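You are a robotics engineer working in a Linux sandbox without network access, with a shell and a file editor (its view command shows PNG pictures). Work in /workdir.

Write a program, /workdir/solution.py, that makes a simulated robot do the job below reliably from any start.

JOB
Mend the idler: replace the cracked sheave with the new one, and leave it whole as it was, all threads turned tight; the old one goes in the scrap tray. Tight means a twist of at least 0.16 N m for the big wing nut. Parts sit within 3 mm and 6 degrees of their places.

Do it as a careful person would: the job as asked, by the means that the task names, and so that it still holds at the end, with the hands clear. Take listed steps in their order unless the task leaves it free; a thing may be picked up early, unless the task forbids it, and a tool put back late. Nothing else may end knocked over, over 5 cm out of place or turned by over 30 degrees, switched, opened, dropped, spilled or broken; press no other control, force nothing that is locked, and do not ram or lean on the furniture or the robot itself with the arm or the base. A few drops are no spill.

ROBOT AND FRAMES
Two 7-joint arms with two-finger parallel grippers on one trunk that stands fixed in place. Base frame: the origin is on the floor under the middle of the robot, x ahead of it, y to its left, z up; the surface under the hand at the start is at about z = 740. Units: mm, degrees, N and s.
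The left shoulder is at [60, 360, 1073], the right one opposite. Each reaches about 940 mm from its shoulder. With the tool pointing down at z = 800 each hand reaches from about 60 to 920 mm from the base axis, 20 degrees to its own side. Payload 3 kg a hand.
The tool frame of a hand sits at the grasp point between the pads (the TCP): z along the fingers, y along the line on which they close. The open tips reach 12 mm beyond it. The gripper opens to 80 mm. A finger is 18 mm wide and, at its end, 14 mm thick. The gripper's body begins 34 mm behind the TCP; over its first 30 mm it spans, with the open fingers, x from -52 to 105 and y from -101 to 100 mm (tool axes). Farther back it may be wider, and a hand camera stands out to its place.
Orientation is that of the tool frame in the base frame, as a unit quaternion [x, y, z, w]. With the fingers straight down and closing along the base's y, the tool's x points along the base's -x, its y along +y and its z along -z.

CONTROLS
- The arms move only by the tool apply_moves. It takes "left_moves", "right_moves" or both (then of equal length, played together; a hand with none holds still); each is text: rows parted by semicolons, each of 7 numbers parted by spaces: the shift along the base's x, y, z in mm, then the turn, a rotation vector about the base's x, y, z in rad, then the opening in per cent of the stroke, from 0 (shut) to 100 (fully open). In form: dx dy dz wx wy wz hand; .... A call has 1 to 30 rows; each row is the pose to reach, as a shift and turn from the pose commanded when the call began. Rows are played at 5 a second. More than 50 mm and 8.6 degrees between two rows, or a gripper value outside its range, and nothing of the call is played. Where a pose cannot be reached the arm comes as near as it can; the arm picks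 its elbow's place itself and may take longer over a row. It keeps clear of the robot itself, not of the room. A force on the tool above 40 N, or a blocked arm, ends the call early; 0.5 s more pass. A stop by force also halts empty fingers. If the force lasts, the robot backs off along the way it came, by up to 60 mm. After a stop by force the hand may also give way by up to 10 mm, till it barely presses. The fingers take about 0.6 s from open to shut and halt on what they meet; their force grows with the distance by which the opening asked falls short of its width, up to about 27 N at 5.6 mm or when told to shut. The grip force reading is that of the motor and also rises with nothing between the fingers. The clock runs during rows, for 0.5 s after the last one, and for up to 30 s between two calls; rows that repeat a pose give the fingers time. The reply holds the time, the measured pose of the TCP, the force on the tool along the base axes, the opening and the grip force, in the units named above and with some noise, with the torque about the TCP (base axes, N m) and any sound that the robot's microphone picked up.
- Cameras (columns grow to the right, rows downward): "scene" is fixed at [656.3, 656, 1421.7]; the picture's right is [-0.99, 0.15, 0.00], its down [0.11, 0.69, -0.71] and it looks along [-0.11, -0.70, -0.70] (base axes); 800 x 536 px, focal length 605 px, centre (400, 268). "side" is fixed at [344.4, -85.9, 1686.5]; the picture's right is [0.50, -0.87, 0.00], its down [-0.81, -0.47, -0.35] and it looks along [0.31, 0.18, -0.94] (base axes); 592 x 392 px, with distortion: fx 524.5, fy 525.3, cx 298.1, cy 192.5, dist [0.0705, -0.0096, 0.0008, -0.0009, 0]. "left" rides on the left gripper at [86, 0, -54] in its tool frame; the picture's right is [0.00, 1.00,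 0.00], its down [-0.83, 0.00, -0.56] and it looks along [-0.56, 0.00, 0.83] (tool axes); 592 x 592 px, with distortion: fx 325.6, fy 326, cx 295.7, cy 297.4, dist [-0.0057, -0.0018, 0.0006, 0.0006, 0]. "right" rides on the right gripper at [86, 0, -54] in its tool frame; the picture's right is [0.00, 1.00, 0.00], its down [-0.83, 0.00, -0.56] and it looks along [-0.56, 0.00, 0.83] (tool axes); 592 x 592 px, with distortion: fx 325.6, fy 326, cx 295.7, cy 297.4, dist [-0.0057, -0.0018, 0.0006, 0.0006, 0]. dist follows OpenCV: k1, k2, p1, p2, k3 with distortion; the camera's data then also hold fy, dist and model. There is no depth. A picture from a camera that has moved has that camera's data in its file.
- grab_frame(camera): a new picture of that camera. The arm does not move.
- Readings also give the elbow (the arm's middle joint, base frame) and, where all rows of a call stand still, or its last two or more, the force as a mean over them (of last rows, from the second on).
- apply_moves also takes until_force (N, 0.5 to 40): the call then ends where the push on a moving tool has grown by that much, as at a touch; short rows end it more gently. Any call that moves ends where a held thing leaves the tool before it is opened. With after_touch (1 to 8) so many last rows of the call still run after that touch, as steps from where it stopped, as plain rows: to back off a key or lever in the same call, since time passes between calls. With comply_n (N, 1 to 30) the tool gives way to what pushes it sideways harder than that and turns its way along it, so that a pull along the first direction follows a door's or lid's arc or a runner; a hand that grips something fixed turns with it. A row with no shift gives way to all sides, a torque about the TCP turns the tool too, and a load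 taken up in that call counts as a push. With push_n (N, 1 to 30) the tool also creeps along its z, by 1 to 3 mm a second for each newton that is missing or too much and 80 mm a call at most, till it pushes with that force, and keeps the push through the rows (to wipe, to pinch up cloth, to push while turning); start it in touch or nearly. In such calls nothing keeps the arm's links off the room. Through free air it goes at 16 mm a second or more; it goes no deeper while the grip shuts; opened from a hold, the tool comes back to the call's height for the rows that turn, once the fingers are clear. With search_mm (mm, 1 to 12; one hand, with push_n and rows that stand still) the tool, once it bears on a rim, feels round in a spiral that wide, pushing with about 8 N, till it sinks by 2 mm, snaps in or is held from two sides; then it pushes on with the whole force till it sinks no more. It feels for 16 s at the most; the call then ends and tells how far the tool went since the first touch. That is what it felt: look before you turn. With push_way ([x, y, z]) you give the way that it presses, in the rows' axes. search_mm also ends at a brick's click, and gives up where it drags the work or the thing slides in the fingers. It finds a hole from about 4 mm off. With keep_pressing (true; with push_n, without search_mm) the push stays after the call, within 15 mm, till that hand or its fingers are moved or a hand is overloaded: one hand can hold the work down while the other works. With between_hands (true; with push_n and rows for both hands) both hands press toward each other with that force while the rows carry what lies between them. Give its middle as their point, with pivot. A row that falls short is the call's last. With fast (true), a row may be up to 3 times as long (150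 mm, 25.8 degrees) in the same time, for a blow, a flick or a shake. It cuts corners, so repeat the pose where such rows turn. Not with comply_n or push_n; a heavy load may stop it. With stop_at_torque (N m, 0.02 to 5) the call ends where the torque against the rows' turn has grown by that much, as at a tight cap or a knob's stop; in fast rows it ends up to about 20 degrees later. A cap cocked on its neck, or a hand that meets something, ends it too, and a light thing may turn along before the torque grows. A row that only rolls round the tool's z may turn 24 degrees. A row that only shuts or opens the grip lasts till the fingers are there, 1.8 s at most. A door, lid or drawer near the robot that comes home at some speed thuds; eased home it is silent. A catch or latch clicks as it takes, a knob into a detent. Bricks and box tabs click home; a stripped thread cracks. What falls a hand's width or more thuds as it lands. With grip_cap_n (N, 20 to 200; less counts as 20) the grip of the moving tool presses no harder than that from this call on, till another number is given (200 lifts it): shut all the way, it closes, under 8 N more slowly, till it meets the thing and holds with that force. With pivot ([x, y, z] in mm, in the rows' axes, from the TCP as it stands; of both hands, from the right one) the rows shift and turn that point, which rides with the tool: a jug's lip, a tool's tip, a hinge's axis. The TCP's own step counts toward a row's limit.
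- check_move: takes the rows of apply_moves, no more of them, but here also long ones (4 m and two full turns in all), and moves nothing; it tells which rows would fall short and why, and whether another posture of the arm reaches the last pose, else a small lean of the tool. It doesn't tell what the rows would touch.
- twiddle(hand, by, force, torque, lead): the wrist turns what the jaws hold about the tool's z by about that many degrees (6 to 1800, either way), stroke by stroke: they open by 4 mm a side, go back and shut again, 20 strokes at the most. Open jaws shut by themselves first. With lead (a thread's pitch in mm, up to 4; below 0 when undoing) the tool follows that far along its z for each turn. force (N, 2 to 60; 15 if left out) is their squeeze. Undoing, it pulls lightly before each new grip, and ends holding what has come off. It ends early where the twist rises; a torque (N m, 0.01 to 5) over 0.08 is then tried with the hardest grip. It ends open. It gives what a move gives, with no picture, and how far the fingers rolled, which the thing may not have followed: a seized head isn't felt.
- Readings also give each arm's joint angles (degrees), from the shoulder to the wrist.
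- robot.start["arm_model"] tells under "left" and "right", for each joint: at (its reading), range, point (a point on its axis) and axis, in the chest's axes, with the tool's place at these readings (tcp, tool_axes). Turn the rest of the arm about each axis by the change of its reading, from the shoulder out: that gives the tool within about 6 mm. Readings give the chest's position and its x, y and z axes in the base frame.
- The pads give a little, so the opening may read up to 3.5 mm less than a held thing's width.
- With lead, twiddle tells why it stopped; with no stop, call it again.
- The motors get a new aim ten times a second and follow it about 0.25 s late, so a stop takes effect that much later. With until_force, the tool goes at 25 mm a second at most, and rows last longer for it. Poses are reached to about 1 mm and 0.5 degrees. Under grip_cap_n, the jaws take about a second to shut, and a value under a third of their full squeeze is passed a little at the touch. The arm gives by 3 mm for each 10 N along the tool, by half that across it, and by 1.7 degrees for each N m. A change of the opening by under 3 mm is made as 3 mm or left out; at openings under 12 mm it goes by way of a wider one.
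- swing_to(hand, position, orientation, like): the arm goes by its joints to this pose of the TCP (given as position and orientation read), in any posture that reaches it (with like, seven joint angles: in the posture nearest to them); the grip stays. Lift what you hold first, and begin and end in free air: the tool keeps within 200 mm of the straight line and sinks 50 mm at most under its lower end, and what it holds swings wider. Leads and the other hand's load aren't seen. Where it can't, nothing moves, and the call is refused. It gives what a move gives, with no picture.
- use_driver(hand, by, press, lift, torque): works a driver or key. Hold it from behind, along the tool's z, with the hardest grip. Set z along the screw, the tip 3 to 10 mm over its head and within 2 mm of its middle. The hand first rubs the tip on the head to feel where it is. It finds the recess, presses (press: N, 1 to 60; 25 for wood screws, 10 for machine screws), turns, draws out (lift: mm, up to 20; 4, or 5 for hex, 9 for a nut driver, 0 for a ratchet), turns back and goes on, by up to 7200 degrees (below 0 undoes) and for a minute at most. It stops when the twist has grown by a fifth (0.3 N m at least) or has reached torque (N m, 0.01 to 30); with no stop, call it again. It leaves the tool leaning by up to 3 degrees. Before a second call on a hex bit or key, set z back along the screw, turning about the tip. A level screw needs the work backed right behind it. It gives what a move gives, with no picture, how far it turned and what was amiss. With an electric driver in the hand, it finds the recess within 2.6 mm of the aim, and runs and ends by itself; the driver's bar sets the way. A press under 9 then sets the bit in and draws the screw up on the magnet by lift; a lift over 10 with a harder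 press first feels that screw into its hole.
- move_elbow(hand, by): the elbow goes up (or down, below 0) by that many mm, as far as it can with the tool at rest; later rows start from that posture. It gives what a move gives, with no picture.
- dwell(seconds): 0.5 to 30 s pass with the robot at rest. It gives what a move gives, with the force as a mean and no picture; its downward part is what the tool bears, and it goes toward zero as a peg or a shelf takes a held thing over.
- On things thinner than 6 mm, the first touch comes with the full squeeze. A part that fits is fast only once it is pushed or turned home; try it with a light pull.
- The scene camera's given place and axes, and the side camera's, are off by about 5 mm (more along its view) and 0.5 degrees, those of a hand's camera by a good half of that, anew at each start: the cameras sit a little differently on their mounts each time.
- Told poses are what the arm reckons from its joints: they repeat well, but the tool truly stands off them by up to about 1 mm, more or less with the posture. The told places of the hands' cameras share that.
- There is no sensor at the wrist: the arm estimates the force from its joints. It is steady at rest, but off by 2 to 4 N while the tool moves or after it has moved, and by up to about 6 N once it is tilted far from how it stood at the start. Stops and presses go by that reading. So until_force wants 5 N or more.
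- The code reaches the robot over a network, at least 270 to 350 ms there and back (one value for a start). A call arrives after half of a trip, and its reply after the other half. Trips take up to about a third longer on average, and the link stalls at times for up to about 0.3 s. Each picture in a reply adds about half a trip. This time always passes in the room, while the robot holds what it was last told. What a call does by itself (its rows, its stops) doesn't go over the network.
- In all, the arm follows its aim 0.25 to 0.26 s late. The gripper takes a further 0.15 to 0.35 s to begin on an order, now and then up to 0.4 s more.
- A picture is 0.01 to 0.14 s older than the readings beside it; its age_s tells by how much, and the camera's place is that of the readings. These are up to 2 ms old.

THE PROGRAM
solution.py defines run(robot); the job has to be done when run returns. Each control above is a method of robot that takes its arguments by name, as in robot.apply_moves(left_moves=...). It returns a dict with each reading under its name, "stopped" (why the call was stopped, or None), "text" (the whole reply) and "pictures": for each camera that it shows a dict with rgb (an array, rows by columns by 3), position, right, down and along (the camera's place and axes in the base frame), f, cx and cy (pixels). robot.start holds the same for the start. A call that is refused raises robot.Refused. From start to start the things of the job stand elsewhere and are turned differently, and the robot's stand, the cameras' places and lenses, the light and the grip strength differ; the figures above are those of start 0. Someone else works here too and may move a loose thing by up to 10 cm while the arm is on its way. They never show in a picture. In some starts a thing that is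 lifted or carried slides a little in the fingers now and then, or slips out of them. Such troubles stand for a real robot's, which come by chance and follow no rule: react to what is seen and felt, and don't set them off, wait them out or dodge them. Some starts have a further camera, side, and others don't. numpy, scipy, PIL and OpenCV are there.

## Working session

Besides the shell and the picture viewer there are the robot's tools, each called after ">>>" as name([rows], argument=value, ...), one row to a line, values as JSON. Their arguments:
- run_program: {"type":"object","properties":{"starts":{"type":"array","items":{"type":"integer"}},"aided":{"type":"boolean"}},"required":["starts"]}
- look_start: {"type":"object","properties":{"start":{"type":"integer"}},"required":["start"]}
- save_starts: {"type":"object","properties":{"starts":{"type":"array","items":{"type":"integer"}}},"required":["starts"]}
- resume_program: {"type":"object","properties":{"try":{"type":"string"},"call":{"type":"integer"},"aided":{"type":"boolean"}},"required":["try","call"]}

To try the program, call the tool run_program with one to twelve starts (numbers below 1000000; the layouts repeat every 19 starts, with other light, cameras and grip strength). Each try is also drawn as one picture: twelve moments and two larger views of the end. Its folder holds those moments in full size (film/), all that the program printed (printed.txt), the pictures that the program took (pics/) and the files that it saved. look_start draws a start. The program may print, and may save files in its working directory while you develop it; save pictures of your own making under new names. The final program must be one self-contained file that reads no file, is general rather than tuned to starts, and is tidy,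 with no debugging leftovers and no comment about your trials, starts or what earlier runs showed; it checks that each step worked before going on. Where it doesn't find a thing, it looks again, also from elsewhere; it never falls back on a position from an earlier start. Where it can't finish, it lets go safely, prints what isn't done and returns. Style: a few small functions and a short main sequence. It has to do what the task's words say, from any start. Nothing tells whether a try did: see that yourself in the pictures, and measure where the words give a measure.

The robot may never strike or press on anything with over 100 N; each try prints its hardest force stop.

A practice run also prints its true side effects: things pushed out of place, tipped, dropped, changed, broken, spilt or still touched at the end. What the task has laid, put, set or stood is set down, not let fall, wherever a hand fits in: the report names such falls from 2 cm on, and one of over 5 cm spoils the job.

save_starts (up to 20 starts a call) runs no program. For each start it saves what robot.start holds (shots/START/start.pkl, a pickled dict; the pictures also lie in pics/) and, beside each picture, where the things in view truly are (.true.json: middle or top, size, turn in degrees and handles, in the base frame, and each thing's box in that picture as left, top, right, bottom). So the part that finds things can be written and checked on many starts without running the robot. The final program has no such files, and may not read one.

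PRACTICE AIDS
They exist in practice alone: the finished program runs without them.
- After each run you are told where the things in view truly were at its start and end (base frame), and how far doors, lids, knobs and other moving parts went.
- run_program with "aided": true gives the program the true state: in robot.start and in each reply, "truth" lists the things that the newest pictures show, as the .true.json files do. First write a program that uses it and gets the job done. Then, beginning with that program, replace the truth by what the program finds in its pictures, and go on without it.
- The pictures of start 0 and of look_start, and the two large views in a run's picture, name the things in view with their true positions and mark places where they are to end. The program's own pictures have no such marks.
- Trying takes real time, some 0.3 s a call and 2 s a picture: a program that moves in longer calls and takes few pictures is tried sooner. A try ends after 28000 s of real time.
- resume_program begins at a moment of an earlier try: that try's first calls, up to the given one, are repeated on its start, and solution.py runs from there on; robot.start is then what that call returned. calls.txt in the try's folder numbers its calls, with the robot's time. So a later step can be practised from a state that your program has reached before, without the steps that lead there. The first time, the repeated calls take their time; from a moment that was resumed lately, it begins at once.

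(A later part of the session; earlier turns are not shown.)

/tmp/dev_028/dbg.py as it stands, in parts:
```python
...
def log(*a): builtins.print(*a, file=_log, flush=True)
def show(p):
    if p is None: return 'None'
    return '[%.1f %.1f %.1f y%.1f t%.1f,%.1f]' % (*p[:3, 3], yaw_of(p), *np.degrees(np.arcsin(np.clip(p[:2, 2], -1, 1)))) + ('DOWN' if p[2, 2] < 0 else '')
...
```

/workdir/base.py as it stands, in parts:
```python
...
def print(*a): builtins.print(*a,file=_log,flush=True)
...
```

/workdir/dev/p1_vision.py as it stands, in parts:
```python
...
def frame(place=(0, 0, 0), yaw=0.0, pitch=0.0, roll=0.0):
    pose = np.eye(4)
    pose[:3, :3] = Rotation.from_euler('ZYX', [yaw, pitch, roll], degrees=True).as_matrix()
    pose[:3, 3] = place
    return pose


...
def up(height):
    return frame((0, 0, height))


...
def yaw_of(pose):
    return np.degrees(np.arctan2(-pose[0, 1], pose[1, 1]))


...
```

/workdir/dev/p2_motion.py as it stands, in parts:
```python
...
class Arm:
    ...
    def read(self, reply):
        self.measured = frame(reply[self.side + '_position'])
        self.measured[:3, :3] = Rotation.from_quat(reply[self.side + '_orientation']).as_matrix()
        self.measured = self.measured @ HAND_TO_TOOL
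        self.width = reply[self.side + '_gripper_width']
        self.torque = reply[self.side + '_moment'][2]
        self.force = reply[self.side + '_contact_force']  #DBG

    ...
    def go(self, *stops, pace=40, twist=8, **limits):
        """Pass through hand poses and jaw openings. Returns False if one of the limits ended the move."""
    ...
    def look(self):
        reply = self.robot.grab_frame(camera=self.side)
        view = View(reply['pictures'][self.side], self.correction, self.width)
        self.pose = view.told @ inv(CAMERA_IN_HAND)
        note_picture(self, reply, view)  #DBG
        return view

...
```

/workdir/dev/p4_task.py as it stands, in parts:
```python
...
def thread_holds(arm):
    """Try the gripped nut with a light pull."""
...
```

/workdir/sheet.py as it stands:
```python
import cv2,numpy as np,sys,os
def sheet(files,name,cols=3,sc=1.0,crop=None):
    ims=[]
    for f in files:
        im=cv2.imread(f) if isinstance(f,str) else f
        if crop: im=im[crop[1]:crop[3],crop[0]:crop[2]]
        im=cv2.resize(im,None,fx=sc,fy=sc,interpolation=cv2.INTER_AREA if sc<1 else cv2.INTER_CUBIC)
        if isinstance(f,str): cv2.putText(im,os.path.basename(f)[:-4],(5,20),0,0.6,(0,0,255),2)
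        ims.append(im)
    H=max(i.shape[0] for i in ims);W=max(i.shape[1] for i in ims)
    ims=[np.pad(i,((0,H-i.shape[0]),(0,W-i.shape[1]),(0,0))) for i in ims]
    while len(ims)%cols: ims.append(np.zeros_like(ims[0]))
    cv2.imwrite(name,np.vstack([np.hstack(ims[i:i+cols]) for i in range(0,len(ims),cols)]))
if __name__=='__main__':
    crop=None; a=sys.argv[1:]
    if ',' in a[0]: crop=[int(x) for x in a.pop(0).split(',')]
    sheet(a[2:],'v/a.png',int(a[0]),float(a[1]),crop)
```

>>> run_program(starts=[57,58,59,60,61,62,63,64,65,66,67,68])

```text
start 57: the program ran to its end; ended at 724 s after 316 calls; force stops 0; side effects: none; picture: runs/041_start57/film.png
truly, at the start (base frame, mm): idler foot middle [635.0, -3.0, 778.0], turned -30.0 degrees; sheave middle [719.0, -180.0, 759.0], turned 37.0 degrees; idler spacer middle [616.0, 8.0, 787.0], turned -30.0 degrees; yellow cable guard middle [637.0, -5.0, 796.0], turned -30.0 degrees; big wing nut middle [616.0, 8.0, 811.0], turned -30.0 degrees; cracked sheave middle [616.0, 8.0, 773.0], turned -30.0 degrees; scrap tray top [650.0, 255.0, 744.0], turned -90.0 degrees; sheave board middle [708.0, -218.0, 748.0], turned -69.0 degrees; scrap tray middle [650.0, 255.0, 755.0], turned -90.0 degrees; idler leaflet middle [865.0, 36.0, 885.0], turned -88.0 degrees
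truly, at the end (base frame, mm): idler foot middle [634.0, -3.0, 778.0], turned -29.0 degrees; sheave middle [615.0, 8.0, 773.0], turned 38.0 degrees; yellow cable guard middle [636.0, -5.0, 796.0], turned -30.0 degrees; big wing nut middle [615.0, 7.0, 811.0], turned 84.0 degrees; cracked sheave middle [650.0, 255.0, 753.0], turned -30.0 degrees; scrap tray top [650.0, 255.0, 744.0], turned -90.0 degrees; scrap tray middle [650.0, 255.0, 755.0], turned -90.0 degrees; duster middle [724.0, 629.0, 760.0], its own corners [[654.0, 543.0, 741.0], [752.0, 586.0, 741.0], [819.0, 748.0, 758.0], [701.0, 562.0, 798.0]], 27% lying open; sheave board middle [708.0, -218.0, 748.0], turned -69.0 degrees
The wing nut bears a twist of 0.57 N m.
The idler is mended.

start 58: the program ran to its end; ended at 747 s after 353 calls; force stops 0; side effects: none; picture: runs/041_start58/film.png
truly, at the start (base frame, mm): idler foot middle [735.0, 60.0, 778.0], turned -25.0 degrees; sheave middle [741.0, -119.0, 759.0], turned -25.0 degrees; idler spacer middle [715.0, 69.0, 787.0], turned -25.0 degrees; yellow cable guard middle [738.0, 58.0, 796.0], turned -25.0 degrees; big wing nut middle [715.0, 69.0, 811.0], turned -25.0 degrees; cracked sheave middle [715.0, 69.0, 773.0], turned -25.0 degrees; scrap tray top [700.0, 305.0, 744.0], turned -90.0 degrees; sheave board middle [777.0, -108.0, 748.0], turned -93.0 degrees; scrap tray middle [700.0, 305.0, 755.0], turned -90.0 degrees; idler leaflet middle [926.0, 211.0, 885.0], turned -89.0 degrees
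truly, at the end (base frame, mm): idler foot middle [734.0, 60.0, 778.0], turned -25.0 degrees; sheave middle [715.0, 69.0, 773.0], turned -25.0 degrees; yellow cable guard middle [737.0, 58.0, 796.0], turned -26.0 degrees; big wing nut middle [715.0, 69.0, 811.0], turned 46.0 degrees; cracked sheave middle [700.0, 305.0, 753.0], turned -25.0 degrees; scrap tray top [700.0, 305.0, 744.0], turned -90.0 degrees; scrap tray middle [700.0, 305.0, 755.0], turned -90.0 degrees
unscrew the wing nut: the wing nut slipped; trying again
The wing nut bears a twist of 0.66 N m.
The idler is mended.

start 59: the program ran to its end; ended at 748 s after 360 calls; force stops 0; side effects: none; picture: runs/041_start59/film.png
truly, at the start (base frame, mm): idler foot middle [734.0, 134.0, 778.0], turned -47.0 degrees; sheave middle [721.0, -18.0, 757.0], turned 124.0 degrees; idler spacer middle [719.0, 150.0, 787.0], turned -47.0 degrees; yellow cable guard middle [736.0, 132.0, 796.0], turned -47.0 degrees; big wing nut middle [719.0, 150.0, 811.0], turned -47.0 degrees; cracked sheave middle [719.0, 150.0, 773.0], turned -47.0 degrees; scrap tray top [700.0, 355.0, 744.0], turned -90.0 degrees; scrap tray middle [700.0, 355.0, 755.0], turned -90.0 degrees
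truly, at the end (base frame, mm): idler foot middle [719.0, 171.0, 778.0], turned 82.0 degrees; sheave middle [716.0, 150.0, 773.0], turned 47.0 degrees; yellow cable guard middle [720.0, 175.0, 796.0], turned 82.0 degrees; big wing nut middle [716.0, 150.0, 811.0], turned -138.0 degrees; cracked sheave middle [699.0, 354.0, 753.0], turned 61.0 degrees; scrap tray top [700.0, 355.0, 744.0], turned -90.0 degrees; scrap tray middle [700.0, 355.0, 755.0], turned -90.0 degrees
unscrew the wing nut: the wing nut slipped; trying again
fit the new sheave: the new sheave is not where it was; trying again
fit the new sheave: the new sheave slipped; trying again
fit the spacer: the spacer slipped; trying again
The wing nut bears a twist of 0.77 N m.
The idler is mended.

start 60: the program ran to its end; ended at 666 s after 305 calls; force stops 0; side effects: none; picture: runs/041_start60/film.png
truly, at the start (base frame, mm): idler foot middle [718.0, -26.0, 778.0], turned -79.0 degrees; sheave middle [662.0, -172.0, 757.0], turned 131.0 degrees; idler spacer middle [714.0, -5.0, 787.0], turned -79.0 degrees; yellow cable guard middle [718.0, -29.0, 796.0], turned -79.0 degrees; big wing nut middle [714.0, -5.0, 811.0], turned -79.0 degrees; cracked sheave middle [714.0, -5.0, 773.0], turned -79.0 degrees; scrap tray top [700.0, 205.0, 744.0], turned -90.0 degrees; scrap tray middle [700.0, 205.0, 755.0], turned -90.0 degrees; sheave board middle [700.0, -215.0, 748.0], turned -62.0 degrees; idler leaflet middle [914.0, 13.0, 885.0], turned -91.0 degrees
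truly, at the end (base frame, mm): idler foot middle [718.0, -26.0, 778.0], turned -79.0 degrees; sheave middle [714.0, -4.0, 773.0], turned 108.0 degrees; yellow cable guard middle [719.0, -29.0, 796.0], turned -79.0 degrees; big wing nut middle [714.0, -4.0, 811.0], turned 86.0 degrees; cracked sheave middle [699.0, 205.0, 753.0], turned -56.0 degrees; scrap tray top [700.0, 205.0, 744.0], turned -90.0 degrees; sheave board middle [700.0, -215.0, 748.0], turned -62.0 degrees; scrap tray middle [700.0, 205.0, 755.0], turned -90.0 degrees; duster middle [774.0, 579.0, 760.0], its own corners [[704.0, 493.0, 741.0], [802.0, 536.0, 741.0], [869.0, 698.0, 758.0], [751.0, 512.0, 798.0]], 27% lying open
The wing nut bears a twist of 0.63 N m.
The idler is mended.

start 61: the program ran to its end; ended at 711 s after 318 calls; force stops 0; side effects: none; picture: runs/041_start61/film.png
truly, at the start (base frame, mm): idler foot middle [662.0, -127.0, 778.0], turned -100.0 degrees; sheave middle [734.0, -337.0, 758.0], turned 137.0 degrees; idler spacer middle [666.0, -105.0, 787.0], turned -100.0 degrees; yellow cable guard middle [662.0, -130.0, 796.0], turned -100.0 degrees; big wing nut middle [666.0, -105.0, 811.0], turned -100.0 degrees; cracked sheave middle [666.0, -105.0, 773.0], turned -100.0 degrees; scrap tray top [700.0, 155.0, 744.0], turned -90.0 degrees; sheave board middle [679.0, -298.0, 748.0], turned -70.0 degrees; scrap tray middle [700.0, 155.0, 755.0], turned -90.0 degrees
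truly, at the end (base frame, mm): idler foot middle [662.0, -126.0, 778.0], turned -100.0 degrees; sheave middle [665.0, -105.0, 773.0], turned 155.0 degrees; yellow cable guard middle [661.0, -130.0, 796.0], turned -100.0 degrees; big wing nut middle [666.0, -105.0, 811.0], turned -96.0 degrees; cracked sheave middle [700.0, 155.0, 753.0], turned -120.0 degrees; scrap tray top [700.0, 155.0, 744.0], turned -90.0 degrees; sheave board middle [679.0, -298.0, 748.0], turned -70.0 degrees; duster middle [774.0, 529.0, 760.0], its own corners [[704.0, 443.0, 741.0], [802.0, 486.0, 741.0], [869.0, 648.0, 758.0], [751.0, 462.0, 798.0]], 27% lying open
The wing nut bears a twist of 0.51 N m.
The idler is mended.

start 62: the program ran to its end; ended at 670 s after 295 calls; force stops 0; side effects: none; picture: runs/041_start62/film.png
truly, at the start (base frame, mm): idler foot middle [714.0, -15.0, 778.0], turned -116.0 degrees; sheave middle [679.0, -205.0, 759.0], turned 81.0 degrees; idler spacer middle [723.0, 5.0, 787.0], turned -116.0 degrees; yellow cable guard middle [712.0, -18.0, 796.0], turned -116.0 degrees; big wing nut middle [723.0, 5.0, 811.0], turned -116.0 degrees; cracked sheave middle [723.0, 5.0, 773.0], turned -116.0 degrees; scrap tray top [650.0, 255.0, 744.0], turned -90.0 degrees; scrap tray middle [650.0, 255.0, 755.0], turned -90.0 degrees; sheave board middle [709.0, -189.0, 748.0], turned -69.0 degrees; duster middle [724.0, 629.0, 760.0], its own corners [[654.0, 543.0, 741.0], [752.0, 586.0, 741.0], [819.0, 748.0, 758.0], [701.0, 562.0, 798.0]], 27% lying open; idler leaflet middle [874.0, 29.0, 885.0], turned -91.0 degrees
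truly, at the end (base frame, mm): idler foot middle [713.0, -15.0, 778.0], turned -116.0 degrees; sheave middle [724.0, 5.0, 773.0], turned 81.0 degrees; yellow cable guard middle [713.0, -18.0, 796.0], turned -116.0 degrees; big wing nut middle [723.0, 5.0, 811.0], turned -138.0 degrees; cracked sheave middle [650.0, 256.0, 753.0], turned -116.0 degrees; scrap tray top [650.0, 255.0, 744.0], turned -90.0 degrees; scrap tray middle [650.0, 255.0, 755.0], turned -90.0 degrees; duster middle [724.0, 629.0, 760.0], its own corners [[654.0, 543.0, 741.0], [752.0, 586.0, 741.0], [819.0, 748.0, 758.0], [701.0, 562.0, 798.0]], 27% lying open; sheave board middle [709.0, -189.0, 748.0], turned -69.0 degrees
The wing nut bears a twist of 0.69 N m.
The idler is mended.

start 63: the program ran to its end; ended at 724 s after 317 calls; force stops 0; side effects: none; picture: runs/041_start63/film.png
truly, at the start (base frame, mm): idler foot middle [681.0, -16.0, 778.0], turned -119.0 degrees; sheave middle [615.0, -168.0, 749.0], turned -35.0 degrees; idler spacer middle [692.0, 3.0, 787.0], turned -119.0 degrees; yellow cable guard middle [680.0, -18.0, 796.0], turned -119.0 degrees; big wing nut middle [692.0, 3.0, 811.0], turned -119.0 degrees; cracked sheave middle [692.0, 3.0, 773.0], turned -119.0 degrees; scrap tray top [650.0, 255.0, 744.0], turned -90.0 degrees; scrap tray middle [650.0, 255.0, 755.0], turned -90.0 degrees; sheave board middle [704.0, -184.0, 748.0], turned -71.0 degrees; idler leaflet middle [862.0, -9.0, 885.0], turned -88.0 degrees
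truly, at the end (base frame, mm): idler foot middle [681.0, -15.0, 778.0], turned -119.0 degrees; sheave middle [692.0, 4.0, 773.0], turned -35.0 degrees; yellow cable guard middle [680.0, -17.0, 796.0], turned -119.0 degrees; big wing nut middle [692.0, 4.0, 811.0], turned -142.0 degrees; cracked sheave middle [650.0, 256.0, 753.0], turned -120.0 degrees; scrap tray top [650.0, 255.0, 744.0], turned -90.0 degrees; scrap tray middle [650.0, 255.0, 755.0], turned -90.0 degrees; duster middle [724.0, 629.0, 760.0], its own corners [[654.0, 543.0, 741.0], [752.0, 586.0, 741.0], [819.0, 748.0, 758.0], [701.0, 562.0, 798.0]], 27% lying open; sheave board middle [704.0, -184.0, 748.0], turned -71.0 degrees
The wing nut bears a twist of 0.68 N m.
The idler is mended.

start 64: the program ran to its end; ended at 808 s after 355 calls; force stops 0; side effects: none; picture: runs/041_start64/film.png
truly, at the start (base frame, mm): idler foot middle [582.0, -34.0, 778.0], turned -102.0 degrees; sheave middle [670.0, -166.0, 759.0], turned 23.0 degrees; yellow cable guard middle [581.0, -37.0, 796.0], turned -102.0 degrees; big wing nut middle [586.0, -13.0, 811.0], turned -102.0 degrees; cracked sheave middle [586.0, -13.0, 773.0], turned -102.0 degrees; scrap tray top [598.0, 231.0, 744.0], turned -92.0 degrees; scrap tray middle [598.0, 231.0, 755.0], turned -92.0 degrees; sheave board middle [702.0, -190.0, 748.0], turned -80.0 degrees; idler leaflet middle [871.0, 14.0, 885.0], turned -90.0 degrees; duster middle [724.0, 579.0, 760.0], its own corners [[654.0, 493.0, 741.0], [752.0, 536.0, 741.0], [819.0, 698.0, 758.0], [701.0, 512.0, 798.0]], 27% lying open
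truly, at the end (base frame, mm): idler foot middle [581.0, -34.0, 778.0], turned -101.0 degrees; sheave middle [585.0, -12.0, 773.0], turned 48.0 degrees; yellow cable guard middle [581.0, -37.0, 796.0], turned -101.0 degrees; big wing nut middle [585.0, -13.0, 811.0], turned 135.0 degrees; cracked sheave middle [597.0, 231.0, 753.0], turned -124.0 degrees; scrap tray top [598.0, 231.0, 744.0], turned -92.0 degrees; scrap tray middle [598.0, 231.0, 755.0], turned -92.0 degrees; duster middle [724.0, 579.0, 760.0], its own corners [[654.0, 493.0, 741.0], [752.0, 536.0, 741.0], [819.0, 698.0, 758.0], [701.0, 512.0, 798.0]], 27% lying open; sheave board middle [702.0, -190.0, 748.0], turned -80.0 degrees
fit the wing nut: the wing nut is not where it was; trying again
The wing nut bears a twist of 0.60 N m.
The idler is mended.

start 65: the program ran to its end; ended at 752 s after 346 calls; force stops 0; side effects: none; picture: runs/041_start65/film.png
truly, at the start (base frame, mm): idler foot middle [666.0, 36.0, 778.0], turned -102.0 degrees; sheave middle [713.0, -141.0, 759.0], turned -16.0 degrees; yellow cable guard middle [665.0, 33.0, 796.0], turned -102.0 degrees; big wing nut middle [670.0, 57.0, 811.0], turned -102.0 degrees; cracked sheave middle [670.0, 57.0, 773.0], turned -102.0 degrees; scrap tray top [700.0, 305.0, 744.0], turned -90.0 degrees; scrap tray middle [700.0, 305.0, 755.0], turned -90.0 degrees; sheave board middle [669.0, -127.0, 748.0], turned -79.0 degrees; idler leaflet middle [916.0, 43.0, 885.0], turned -87.0 degrees
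truly, at the end (base frame, mm): idler foot middle [665.0, 36.0, 778.0], turned -101.0 degrees; sheave middle [670.0, 58.0, 773.0], turned 4.0 degrees; yellow cable guard middle [665.0, 33.0, 796.0], turned -101.0 degrees; big wing nut middle [670.0, 58.0, 811.0], turned 46.0 degrees; cracked sheave middle [699.0, 304.0, 753.0], turned -122.0 degrees; scrap tray top [700.0, 305.0, 744.0], turned -90.0 degrees; scrap tray middle [700.0, 305.0, 755.0], turned -90.0 degrees
fit the cable guard: the cable guard is not where it was; trying again
fit the cable guard: the cable guard had to be drawn clear first; trying again
The wing nut bears a twist of 0.75 N m.
The idler is mended.

start 66: the program ran to its end; ended at 710 s after 331 calls; force stops 0; side effects: none; picture: runs/041_start66/film.png
truly, at the start (base frame, mm): idler foot middle [638.0, 85.0, 778.0], turned -50.0 degrees; sheave middle [713.0, -101.0, 757.0], turned 64.0 degrees; idler spacer middle [624.0, 102.0, 787.0], turned -50.0 degrees; yellow cable guard middle [640.0, 83.0, 796.0], turned -50.0 degrees; big wing nut middle [624.0, 102.0, 811.0], turned -50.0 degrees; cracked sheave middle [624.0, 102.0, 773.0], turned -50.0 degrees; scrap tray top [700.0, 355.0, 744.0], turned -90.0 degrees; scrap tray middle [700.0, 355.0, 755.0], turned -90.0 degrees; idler leaflet middle [918.0, 253.0, 885.0], turned -90.0 degrees; sheave board middle [769.0, -113.0, 748.0], turned -92.0 degrees
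truly, at the end (base frame, mm): idler foot middle [637.0, 86.0, 778.0], turned -49.0 degrees; sheave middle [622.0, 102.0, 773.0], turned 64.0 degrees; yellow cable guard middle [638.0, 83.0, 796.0], turned -50.0 degrees; big wing nut middle [622.0, 102.0, 811.0], turned 44.0 degrees; cracked sheave middle [699.0, 354.0, 753.0], turned -50.0 degrees; scrap tray top [700.0, 355.0, 744.0], turned -90.0 degrees; scrap tray middle [700.0, 355.0, 755.0], turned -90.0 degrees
The wing nut bears a twist of 0.59 N m.
The idler is mended.

start 67: the program ran to its end; ended at 723 s after 356 calls; force stops 0; side effects: none; picture: runs/041_start67/film.png
truly, at the start (base frame, mm): idler foot middle [749.0, 75.0, 778.0], turned -127.0 degrees; sheave middle [691.0, -136.0, 759.0], turned -124.0 degrees; idler spacer middle [762.0, 93.0, 787.0], turned -127.0 degrees; yellow cable guard middle [747.0, 73.0, 796.0], turned -127.0 degrees; big wing nut middle [762.0, 93.0, 811.0], turned -127.0 degrees; cracked sheave middle [762.0, 93.0, 773.0], turned -127.0 degrees; scrap tray top [700.0, 305.0, 744.0], turned -90.0 degrees; sheave board middle [680.0, -178.0, 748.0], turned -53.0 degrees; scrap tray middle [700.0, 305.0, 755.0], turned -90.0 degrees
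truly, at the end (base frame, mm): idler foot middle [748.0, 76.0, 778.0], turned -126.0 degrees; sheave middle [761.0, 94.0, 773.0], turned -147.0 degrees; yellow cable guard middle [746.0, 74.0, 796.0], turned -126.0 degrees; big wing nut middle [761.0, 94.0, 811.0], turned -136.0 degrees; cracked sheave middle [698.0, 305.0, 753.0], turned -128.0 degrees; scrap tray top [700.0, 305.0, 744.0], turned -90.0 degrees; scrap tray middle [700.0, 305.0, 755.0], turned -90.0 degrees; sheave board middle [680.0, -178.0, 748.0], turned -53.0 degrees
fit the new sheave: the new sheave slipped; trying again
fit the new sheave: the new sheave slipped; trying again
The wing nut bears a twist of 0.43 N m.
The idler is mended.

start 68: the program ran to its end; ended at 717 s after 335 calls; force stops 0; side effects: none; picture: runs/041_start68/film.png
truly, at the start (base frame, mm): idler foot middle [591.0, -40.0, 778.0], turned -128.0 degrees; sheave middle [663.0, -181.0, 749.0], turned 63.0 degrees; idler spacer middle [605.0, -23.0, 787.0], turned -128.0 degrees; yellow cable guard middle [589.0, -43.0, 796.0], turned -128.0 degrees; big wing nut middle [605.0, -23.0, 811.0], turned -128.0 degrees; cracked sheave middle [605.0, -23.0, 773.0], turned -128.0 degrees; scrap tray top [700.0, 205.0, 744.0], turned -90.0 degrees; scrap tray middle [700.0, 205.0, 755.0], turned -90.0 degrees; sheave board middle [705.0, -260.0, 748.0], turned -88.0 degrees
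truly, at the end (base frame, mm): idler foot middle [590.0, -40.0, 778.0], turned -128.0 degrees; sheave middle [603.0, -23.0, 773.0], turned 94.0 degrees; yellow cable guard middle [588.0, -43.0, 796.0], turned -128.0 degrees; big wing nut middle [603.0, -23.0, 811.0], turned -97.0 degrees; cracked sheave middle [699.0, 204.0, 753.0], turned -128.0 degrees; scrap tray top [700.0, 205.0, 744.0], turned -90.0 degrees; sheave board middle [707.0, -259.0, 748.0], turned -90.0 degrees; scrap tray middle [700.0, 205.0, 755.0], turned -90.0 degrees; duster middle [774.0, 579.0, 760.0], its own corners [[704.0, 493.0, 741.0], [802.0, 536.0, 741.0], [869.0, 698.0, 758.0], [751.0, 512.0, 798.0]], 27% lying open
The wing nut bears a twist of 0.76 N m.
The idler is mended.
```

```bash
cd /workdir; cmp solution.py /tmp/sol_041.py && echo same; ls runs/041_start59 runs/041_start59/film; cat runs/041_start59/printed.txt; wc -l runs/041_start59/calls.txt; head -c 1500 runs/041_start59/calls.txt; ls runs/041_start59/pics | grep png | tr '\n' ' '
```

```text
same
runs/041_start59:
calls.txt
film
film.png
pics
printed.txt
solution.py

runs/041_start59/film:
00_0s.png
01_38s.png
02_64s.png
03_102s.png
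04_131s.png
05_185s.png
06_230s.png
07_320s.png
08_395s.png
09_551s.png
10_645s.png
11_748s.png
unscrew the wing nut: the wing nut slipped; trying again
fit the new sheave: the new sheave is not where it was; trying again
fit the new sheave: the new sheave slipped; trying again
fit the spacer: the spacer slipped; trying again
The wing nut bears a twist of 0.77 N m.
The idler is mended.
360 runs/041_start59/calls.txt
1 1.9 s apply_moves
2 2.3 s grab_frame
3 4.8 s apply_moves
4 7.2 s apply_moves
5 7.5 s grab_frame
6 10.2 s apply_moves
7 12.7 s apply_moves
8 13.0 s grab_frame
9 14.8 s apply_moves
10 15.1 s grab_frame
11 18.9 s apply_moves
12 19.2 s grab_frame
13 21.9 s apply_moves
14 24.3 s apply_moves
15 24.7 s grab_frame
16 28.4 s apply_moves
17 31.6 s apply_moves
18 32.0 s grab_frame
19 33.5 s apply_moves
20 33.8 s grab_frame
21 37.9 s apply_moves
22 38.2 s grab_frame
23 42.8 s apply_moves
24 43.1 s grab_frame
25 47.4 s apply_moves
26 47.7 s grab_frame
27 50.5 s apply_moves
28 50.8 s grab_frame
29 55.9 s apply_moves
30 59.8 s apply_moves
31 60.1 s grab_frame
32 64.4 s apply_moves
33 64.7 s grab_frame
34 68.9 s apply_moves
35 69.2 s grab_frame
36 72.0 s apply_moves
37 72.3 s grab_frame
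38 77.0 s apply_moves
39 80.3 s apply_moves
40 80.7 s grab_frame
41 82.5 s apply_moves
42 82.8 s grab_frame
43 89.6 s apply_moves
44 90.0 s grab_frame
45 91.5 s apply_moves
46 93.9 s apply_moves
47 95.7 s apply_moves
48 97.7 s apply_moves
49 102.3 s apply_moves
50 105.0 s apply_moves
51 109.5 s apply_moves
52 111.9 s apply_moves
53 116.6 s apply_moves
54 119.0 s apply_moves
55 123.7 s apply_moves
56 126.1 s apply_moves
57 130.6 s apply_moves
58 133.0 s apply_moves
59 137.8 s apply_moves
60 140.2 s apply_moves
61 145.1 s apply_moves
62 147.6 s apply_moves
63 152.4 s apply_moves
64 154.8 s apply_moves
65 159.5 s apply_moves
66 162.0 s apply_moves
67 166.2 s apply_moves
68 168.6 s apply_moves
69 173.2 s apply_000_left.png 000_right.png 000_scene.png 000_side.png 002_left.png 006_right.png 010_left.png 012_left.png 015_left.png 019_right.png 023_left.png 025_left.png 028_left.png 030_left.png 033_left.png 036_left.png 040_right.png 043_right.png 045_right.png 048_right.png 052_left.png 055_left.png 058_left.png 108_left.png 110_left.png 112_left.png 127_left.png 130_left.png 133_left.png 145_left.png 147_left.png 150_left.png 162_left.png 164_left.png 166_left.png 168_left.png 171_left.png 178_left.png 185_left.png 187_left.png 189_left.png 191_left.png 193_left.png 197_right.png 200_left.png 202_left.png 205_left.png 209_left.png 211_left.png 218_left.png 227_left.png 229_left.png 232_left.png 240_left.png 242_left.png 248_left.png 250_left.png 253_left.png 255_left.png 258_left.png 266_left.png 268_left.png 272_left.png 279_left.png 281_left.png 287_left.png 289_left.png 291_left.png 293_left.png 296_left.png 303_left.png 305_left.png 311_left.png 313_left.png 315_left.png 317_left.png 321_left.png 327_left.png 329_left.png 342_left.png 344_left.png 346_left.png 348_left.png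 350_left.png 400_left.png 402_left.png 404_left.png 406_left.png 408_left.png 410_left.png 
```

View /workdir/runs/041_start59/film.png

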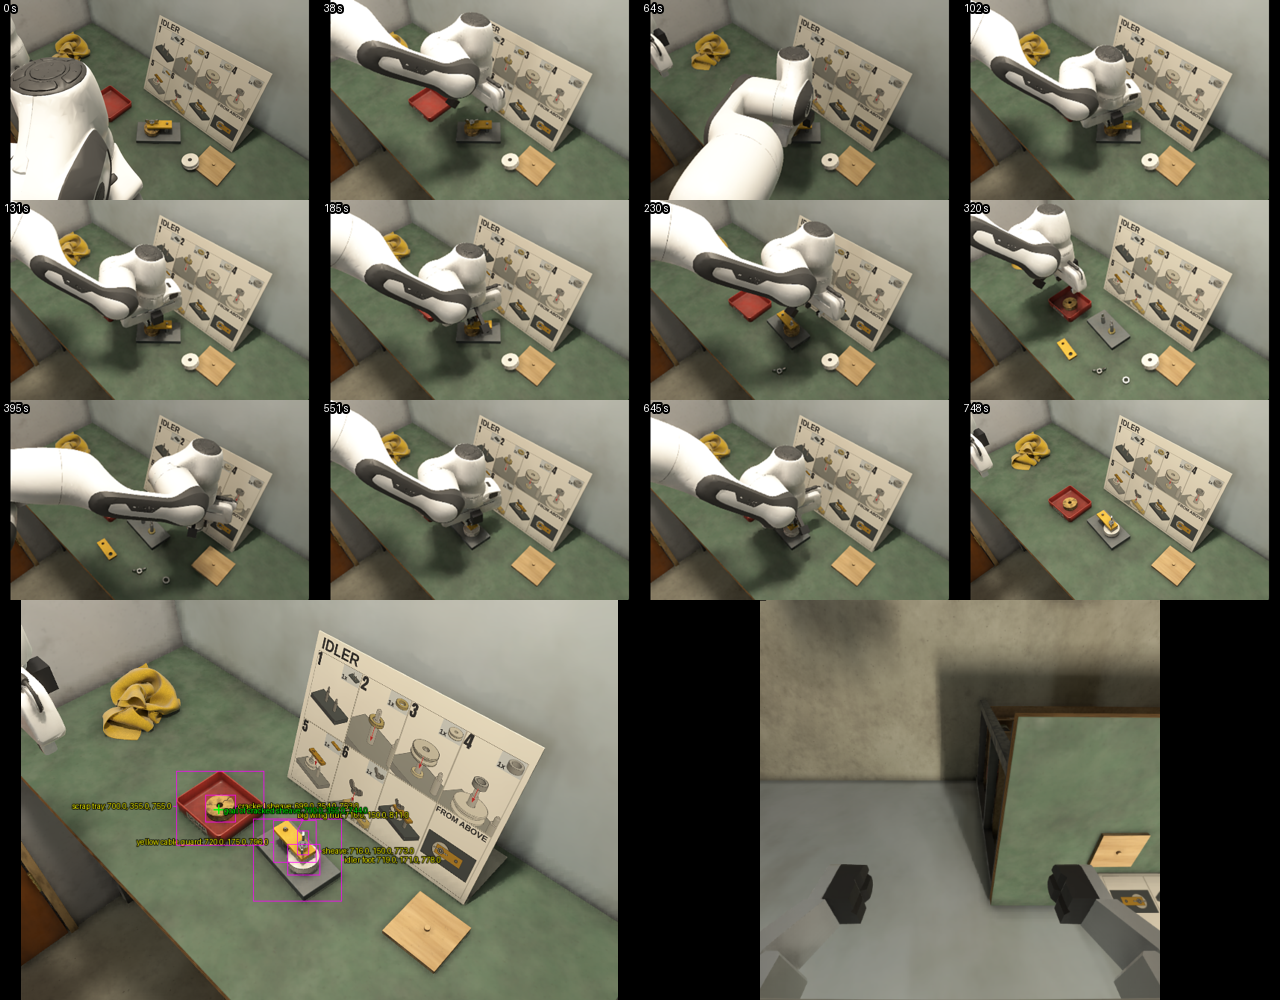

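```bash
cd /workdir; sed -n '68,110p' runs/041_start59/calls.txt | tr '\n' ';'; P=runs/041_start59/pics; python3 sheet.py 3 0.8 $P/058_left.png $P/108_left.png $P/110_left.png $P/112_left.png $P/127_left.png $P/130_left.png; cp v/a.png v/b.png; F=runs/041_start59/film; python3 -c "
import cv2; print(cv2.imread('$F/05_185s.png').shape)"; python3 sheet.py 2 1 $F/04_131s.png $F/05_185s.png $F/06_230s.png $F/07_320s.png
```

```text
68 168.6 s apply_moves;69 173.2 s apply_moves;70 175.7 s apply_moves;71 177.1 s apply_moves;72 178.1 s apply_moves;73 182.6 s apply_moves;74 185.0 s apply_moves;75 186.4 s apply_moves;76 187.5 s apply_moves;77 189.0 s apply_moves;78 190.2 s apply_moves;79 192.2 s apply_moves;80 194.8 s apply_moves;81 195.2 s grab_frame;82 196.7 s apply_moves;83 197.0 s grab_frame;84 203.6 s apply_moves;85 203.9 s grab_frame;86 205.5 s apply_moves;87 207.9 s apply_moves;88 209.8 s apply_moves;89 213.0 s apply_moves;90 215.2 s apply_moves;91 216.2 s apply_moves;92 217.8 s apply_moves;93 218.2 s check_move;94 222.2 s apply_moves;95 225.3 s apply_moves;96 227.4 s apply_moves;97 229.2 s apply_moves;98 229.6 s grab_frame;99 231.0 s apply_moves;100 231.3 s grab_frame;101 235.4 s check_move;102 239.8 s apply_moves;103 240.2 s grab_frame;104 241.7 s apply_moves;105 244.1 s apply_moves;106 245.5 s apply_moves;107 247.4 s apply_moves;108 247.7 s check_move;109 250.9 s apply_moves;110 253.8 s apply_moves;(400, 640, 3)
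```

View /workdir/v/b.png

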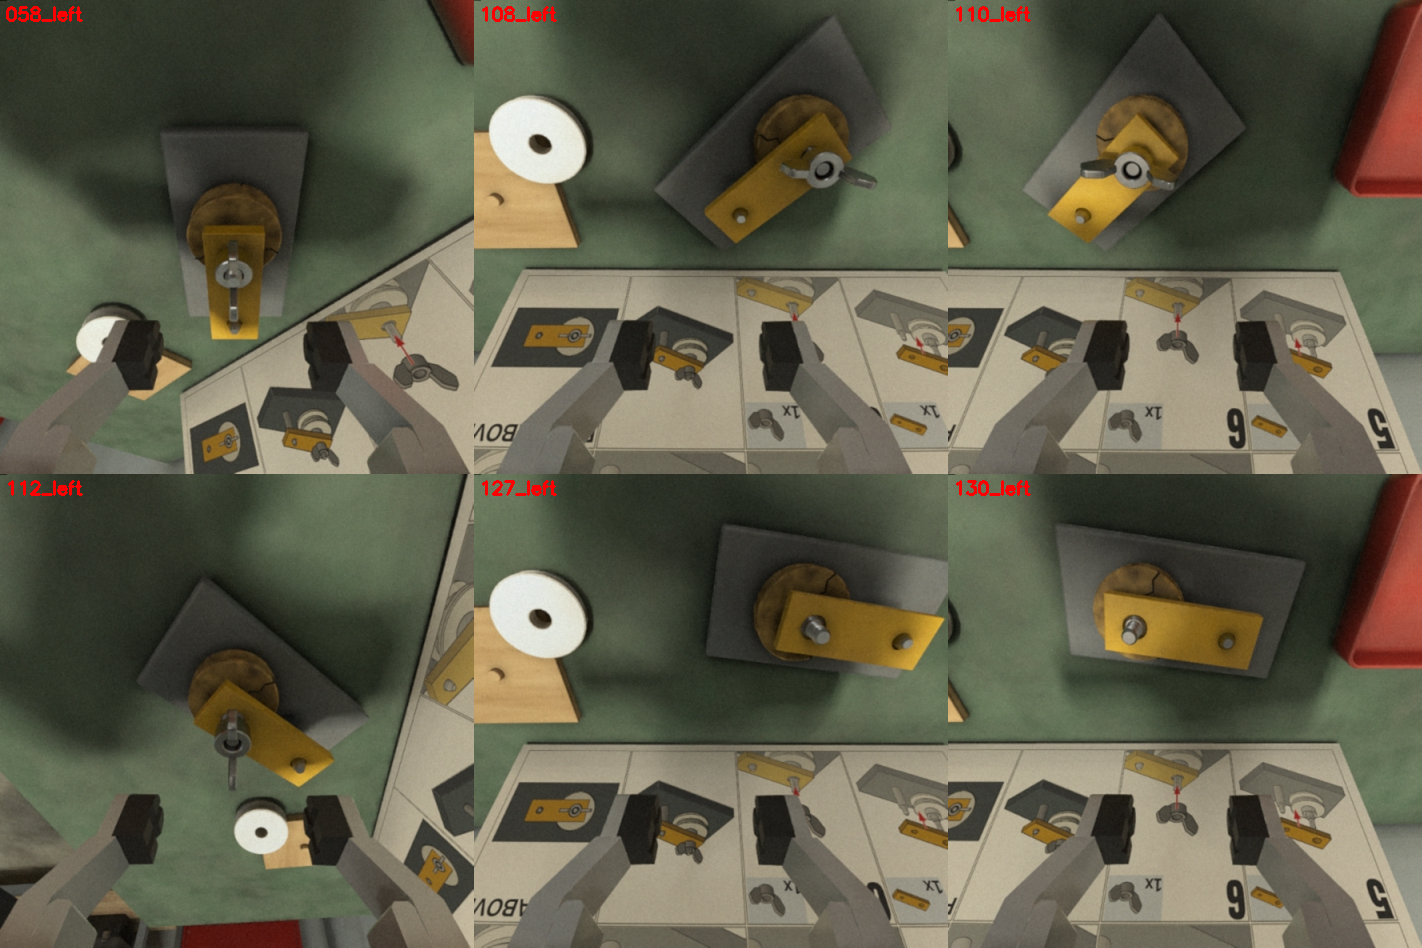

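View /workdir/v/a.png

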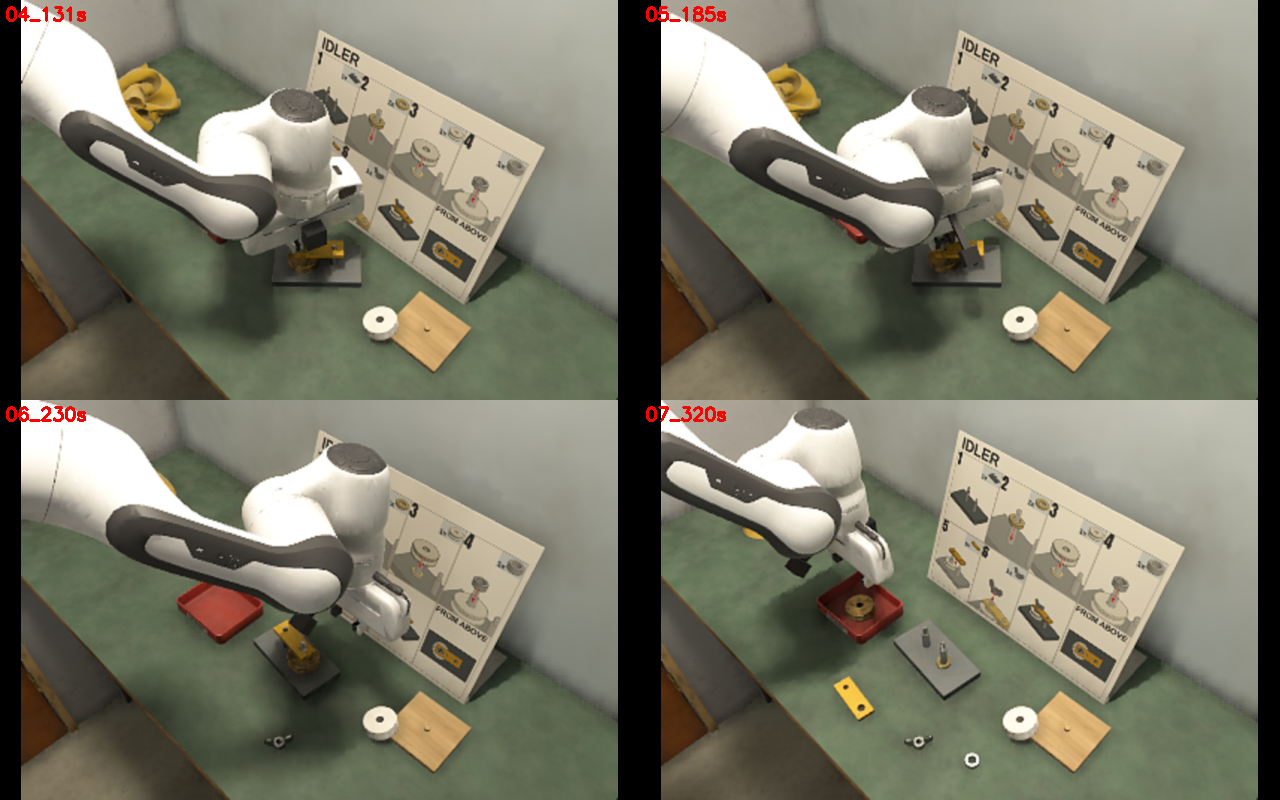

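```bash
cd /workdir; cat dev/x11.py; cat dev/build.py; cat > dev/x13.py <<'EOF'

# practice only: turn a gripped nut slowly and log
def run(robot):
    arm = Arm(robot, 'left'); arm.opening = 0
    log('start', show(arm.pose), arm.width, arm.torque, arm.force)
    arm.look()
    for k in range(5):
        arm.go(frame(arm.pose[:3, 3], yaw_of(arm.pose) + 5), 0)
    arm.look()
    for k in range(3):
        arm.go(frame(arm.pose[:3, 3], yaw_of(arm.pose) + 20), 0)
    arm.look()
    log('holds', thread_holds(arm))
    arm.go(up(8) @ arm.pose, 0, pace=2)
    arm.look()
EOF
python3 dev/build.py dev/x13.py; python3 - <<'EOF'
import json
for n in ('058','108','112'):
    print(n, open('/workdir/runs/041_start59/pics/%s_left.json'%n).read()[:400])
EOF
```

```text
# practice only: go on from a stripped idler
def run(robot):
    bench = Bench(robot); bench.stack = []
    bench.busy = min(bench.arms, key=lambda arm: arm.pose[2, 3])
    achieve(bench, 'bearings', get_bearings)
    for arm in bench.arms: achieve(bench, 'cal', calibrate, arm)
    for part in (NEW, SPACER, GUARD, NUT): achieve(bench, 'fit ' + part.name, put_on, part)
    achieve(bench, 'tighten', tighten); achieve(bench, 'scrap', scrap); achieve(bench, 'back', stand_back)
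import sys
final='final' in sys.argv
src=[open(f'/workdir/dev/{n}.py').read() for n in ('p1_vision','p2_motion','p3_bench','p4_task')]
if final: text=''.join(l for l in ''.join(src).splitlines(True) if '#DBG' not in l)
else: text=src[0]+open('/workdir/dev/dbg.py').read()+''.join(src[1:])
extra=[a for a in sys.argv[1:] if a.endswith('.py')]
for e in extra: text+=open(e).read()
open('/workdir/solution.py','w').write(text); compile(text,'solution.py','exec'); print(len(text.splitlines()),'lines')
1223 lines
058 {"position": [660.5, 213.2, 907.6], "right": [0.734, 0.6791, -0.0009], "down": [0.5608, -0.6054, 0.5647], "along": [0.383, -0.4151, -0.8253], "f": 325.6, "cx": 295.7, "cy": 297.4, "fy": 326.0, "dist": [-0.0057, -0.0018, 0.0006, 0.0006, 0], "model": "radial", "age_s": 0.108}
108 {"position": [673.0, 93.3, 944.0], "right": [-0.0014, 1.0, 0.0004], "down": [0.827, 0.0009, 0.5622], "along": [0.5622, 0.001, -0.8271], "f": 325.6, "cx": 295.7, "cy": 297.4, "fy": 326.0, "dist": [-0.0057, -0.0018, 0.0006, 0.0006, 0], "model": "radial", "age_s": 0.118}
112 {"position": [732.6, 234.0, 917.3], "right": [0.9886, -0.1506, 0.0044], "down": [-0.1269, -0.8164, 0.5634], "along": [-0.0813, -0.5575, -0.8262], "f": 325.6, "cx": 295.7, "cy": 297.4, "fy": 326.0, "dist": [-0.0057, -0.0018, 0.0006, 0.0006, 0], "model": "radial", "age_s": 0.13}
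```

>>> resume_program(try="041_start59", call=88, aided=true)

```text
start 59: the program ran to its end; ended at 228 s after 15 calls; force stops 0; side effects: idler nut is still touched; picture: runs/042_start59/film.png
truly, at the start (base frame, mm): idler foot middle [734.0, 134.0, 778.0], turned -47.0 degrees; sheave middle [721.0, -18.0, 757.0], turned 124.0 degrees; idler spacer middle [719.0, 150.0, 787.0], turned -47.0 degrees; yellow cable guard middle [736.0, 132.0, 796.0], turned -47.0 degrees; big wing nut middle [719.0, 150.0, 811.0], turned -47.0 degrees; cracked sheave middle [719.0, 150.0, 773.0], turned -47.0 degrees; scrap tray top [700.0, 355.0, 744.0], turned -90.0 degrees; scrap tray middle [700.0, 355.0, 755.0], turned -90.0 degrees
truly, at the end (base frame, mm): idler foot middle [740.0, 149.0, 778.0], turned -1.0 degrees; sheave middle [721.0, -18.0, 757.0], turned 124.0 degrees; idler spacer middle [719.0, 150.0, 787.0], turned -1.0 degrees; yellow cable guard middle [743.0, 149.0, 796.0], turned -2.0 degrees; big wing nut middle [718.0, 150.0, 827.0], turned 131.0 degrees; cracked sheave middle [719.0, 150.0, 773.0], turned -1.0 degrees; scrap tray top [700.0, 355.0, 744.0], turned -90.0 degrees; idler leaflet middle [915.0, 119.0, 885.0], turned -90.0 degrees; scrap tray middle [700.0, 355.0, 755.0], turned -90.0 degrees; sheave board middle [766.0, -75.0, 748.0], turned -89.0 degrees
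```

```bash
cd /workdir; cut -c1-220 runs/042_start59/log.txt; P=runs/042_start59/pics; ls $P | grep png; python3 sheet.py 170,170,420,460 4 1.6 $(ls $P/*_left.png | tail -4)
```

```text
start [718.5 148.6 822.6 y-98.7 t0.1,-0.3] 17.1 -0.06 [-0.9, 1.1, 0.3]
  pic 0 l [719.0 148.5 822.7 y-98.6 t0.1,-0.2]
  go l t212 [719.0 148.5 822.7 y-93.6 t0.0,0.0] -> [718.6 148.9 822.6 y-93.5 t-0.2,-0.1] w 17.1 E [ 349  368 1223] F [-3.0, 0.2, -1.6] Mz -0.16  
  go l t213 [719.0 148.5 822.7 y-88.6 t0.0,0.0] -> [718.6 148.9 822.6 y-88.7 t0.1,0.2] w 17.1 E [ 349  368 1223] F [-2.0, 0.9, -1.5] Mz -0.12  
  go l t214 [719.0 148.5 822.7 y-83.6 t0.0,0.0] -> [718.7 148.4 822.6 y-83.7 t-0.0,0.2] w 17.1 E [ 349  365 1224] F [1.4, -1.0, -4.1] Mz -0.17  
  go l t215 [719.0 148.5 822.7 y-78.6 t0.0,0.0] -> [718.7 148.6 822.6 y-78.8 t-0.0,0.3] w 17.1 E [ 347  363 1225] F [0.0, -1.4, 0.3] Mz -0.15  
  go l t217 [719.0 148.5 822.7 y-73.6 t0.0,0.0] -> [718.9 148.3 822.6 y-73.9 t-0.0,0.3] w 17.1 E [ 347  360 1228] F [0.0, -2.8, 0.6] Mz -0.02  
  pic 1 l [719.2 148.3 822.7 y-73.9 t-0.2,0.4]
  go l t219 [719.2 148.3 822.7 y-53.9 t0.0,0.0] -> [717.8 148.1 822.4 y-54.8 t0.2,-0.1] w 17.7 E [ 345  350 1231] F [1.0, -3.1, 0.1] Mz -0.68  
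  go l t220 [719.2 148.3 822.7 y-33.9 t0.0,0.0] -> [718.6 149.5 822.9 y-34.6 t0.3,-0.2] w 18.0 E [ 343  343 1233] F [-0.5, 1.8, -0.4] Mz -0.58  
  go l t222 [719.2 148.3 822.7 y-13.9 t0.0,0.0] -> [718.6 148.2 822.8 y-14.6 t0.3,-0.2] w 17.7 E [ 340  332 1237] F [1.7, -0.7, -0.2] Mz -0.7  
  pic 2 l [718.9 148.5 822.4 y-14.6 t0.2,-0.0]
  go l t224 [718.9 148.5 825.9 y-14.6 t0.2,-0.0] -> [718.4 148.8 826.3 y-13.6 t0.2,-0.1] w 17.4 E [ 340  333 1239] F [0.0, 0.0, -0.2] Mz -0.04  
  go l t225 [718.9 148.5 822.4 y-14.6 t0.2,-0.0] -> [718.6 148.4 822.8 y-13.6 t0.2,-0.1] w 17.4 E [ 341  332 1238] F [-1.6, 0.9, 3.0] Mz -0.1  
holds False
  go l t227 [718.9 148.5 830.4 y-14.6 t0.2,-0.0] -> [717.7 148.7 831.0 y-13.6 t0.2,-0.1] w 17.4 E [ 338  332 1242] F [-0.8, -1.0, 1.9] Mz 0.01  
  pic 3 l [717.9 148.9 830.7 y-13.6 t0.3,-0.1]
118_left.png
125_left.png
129_left.png
133_left.png
```

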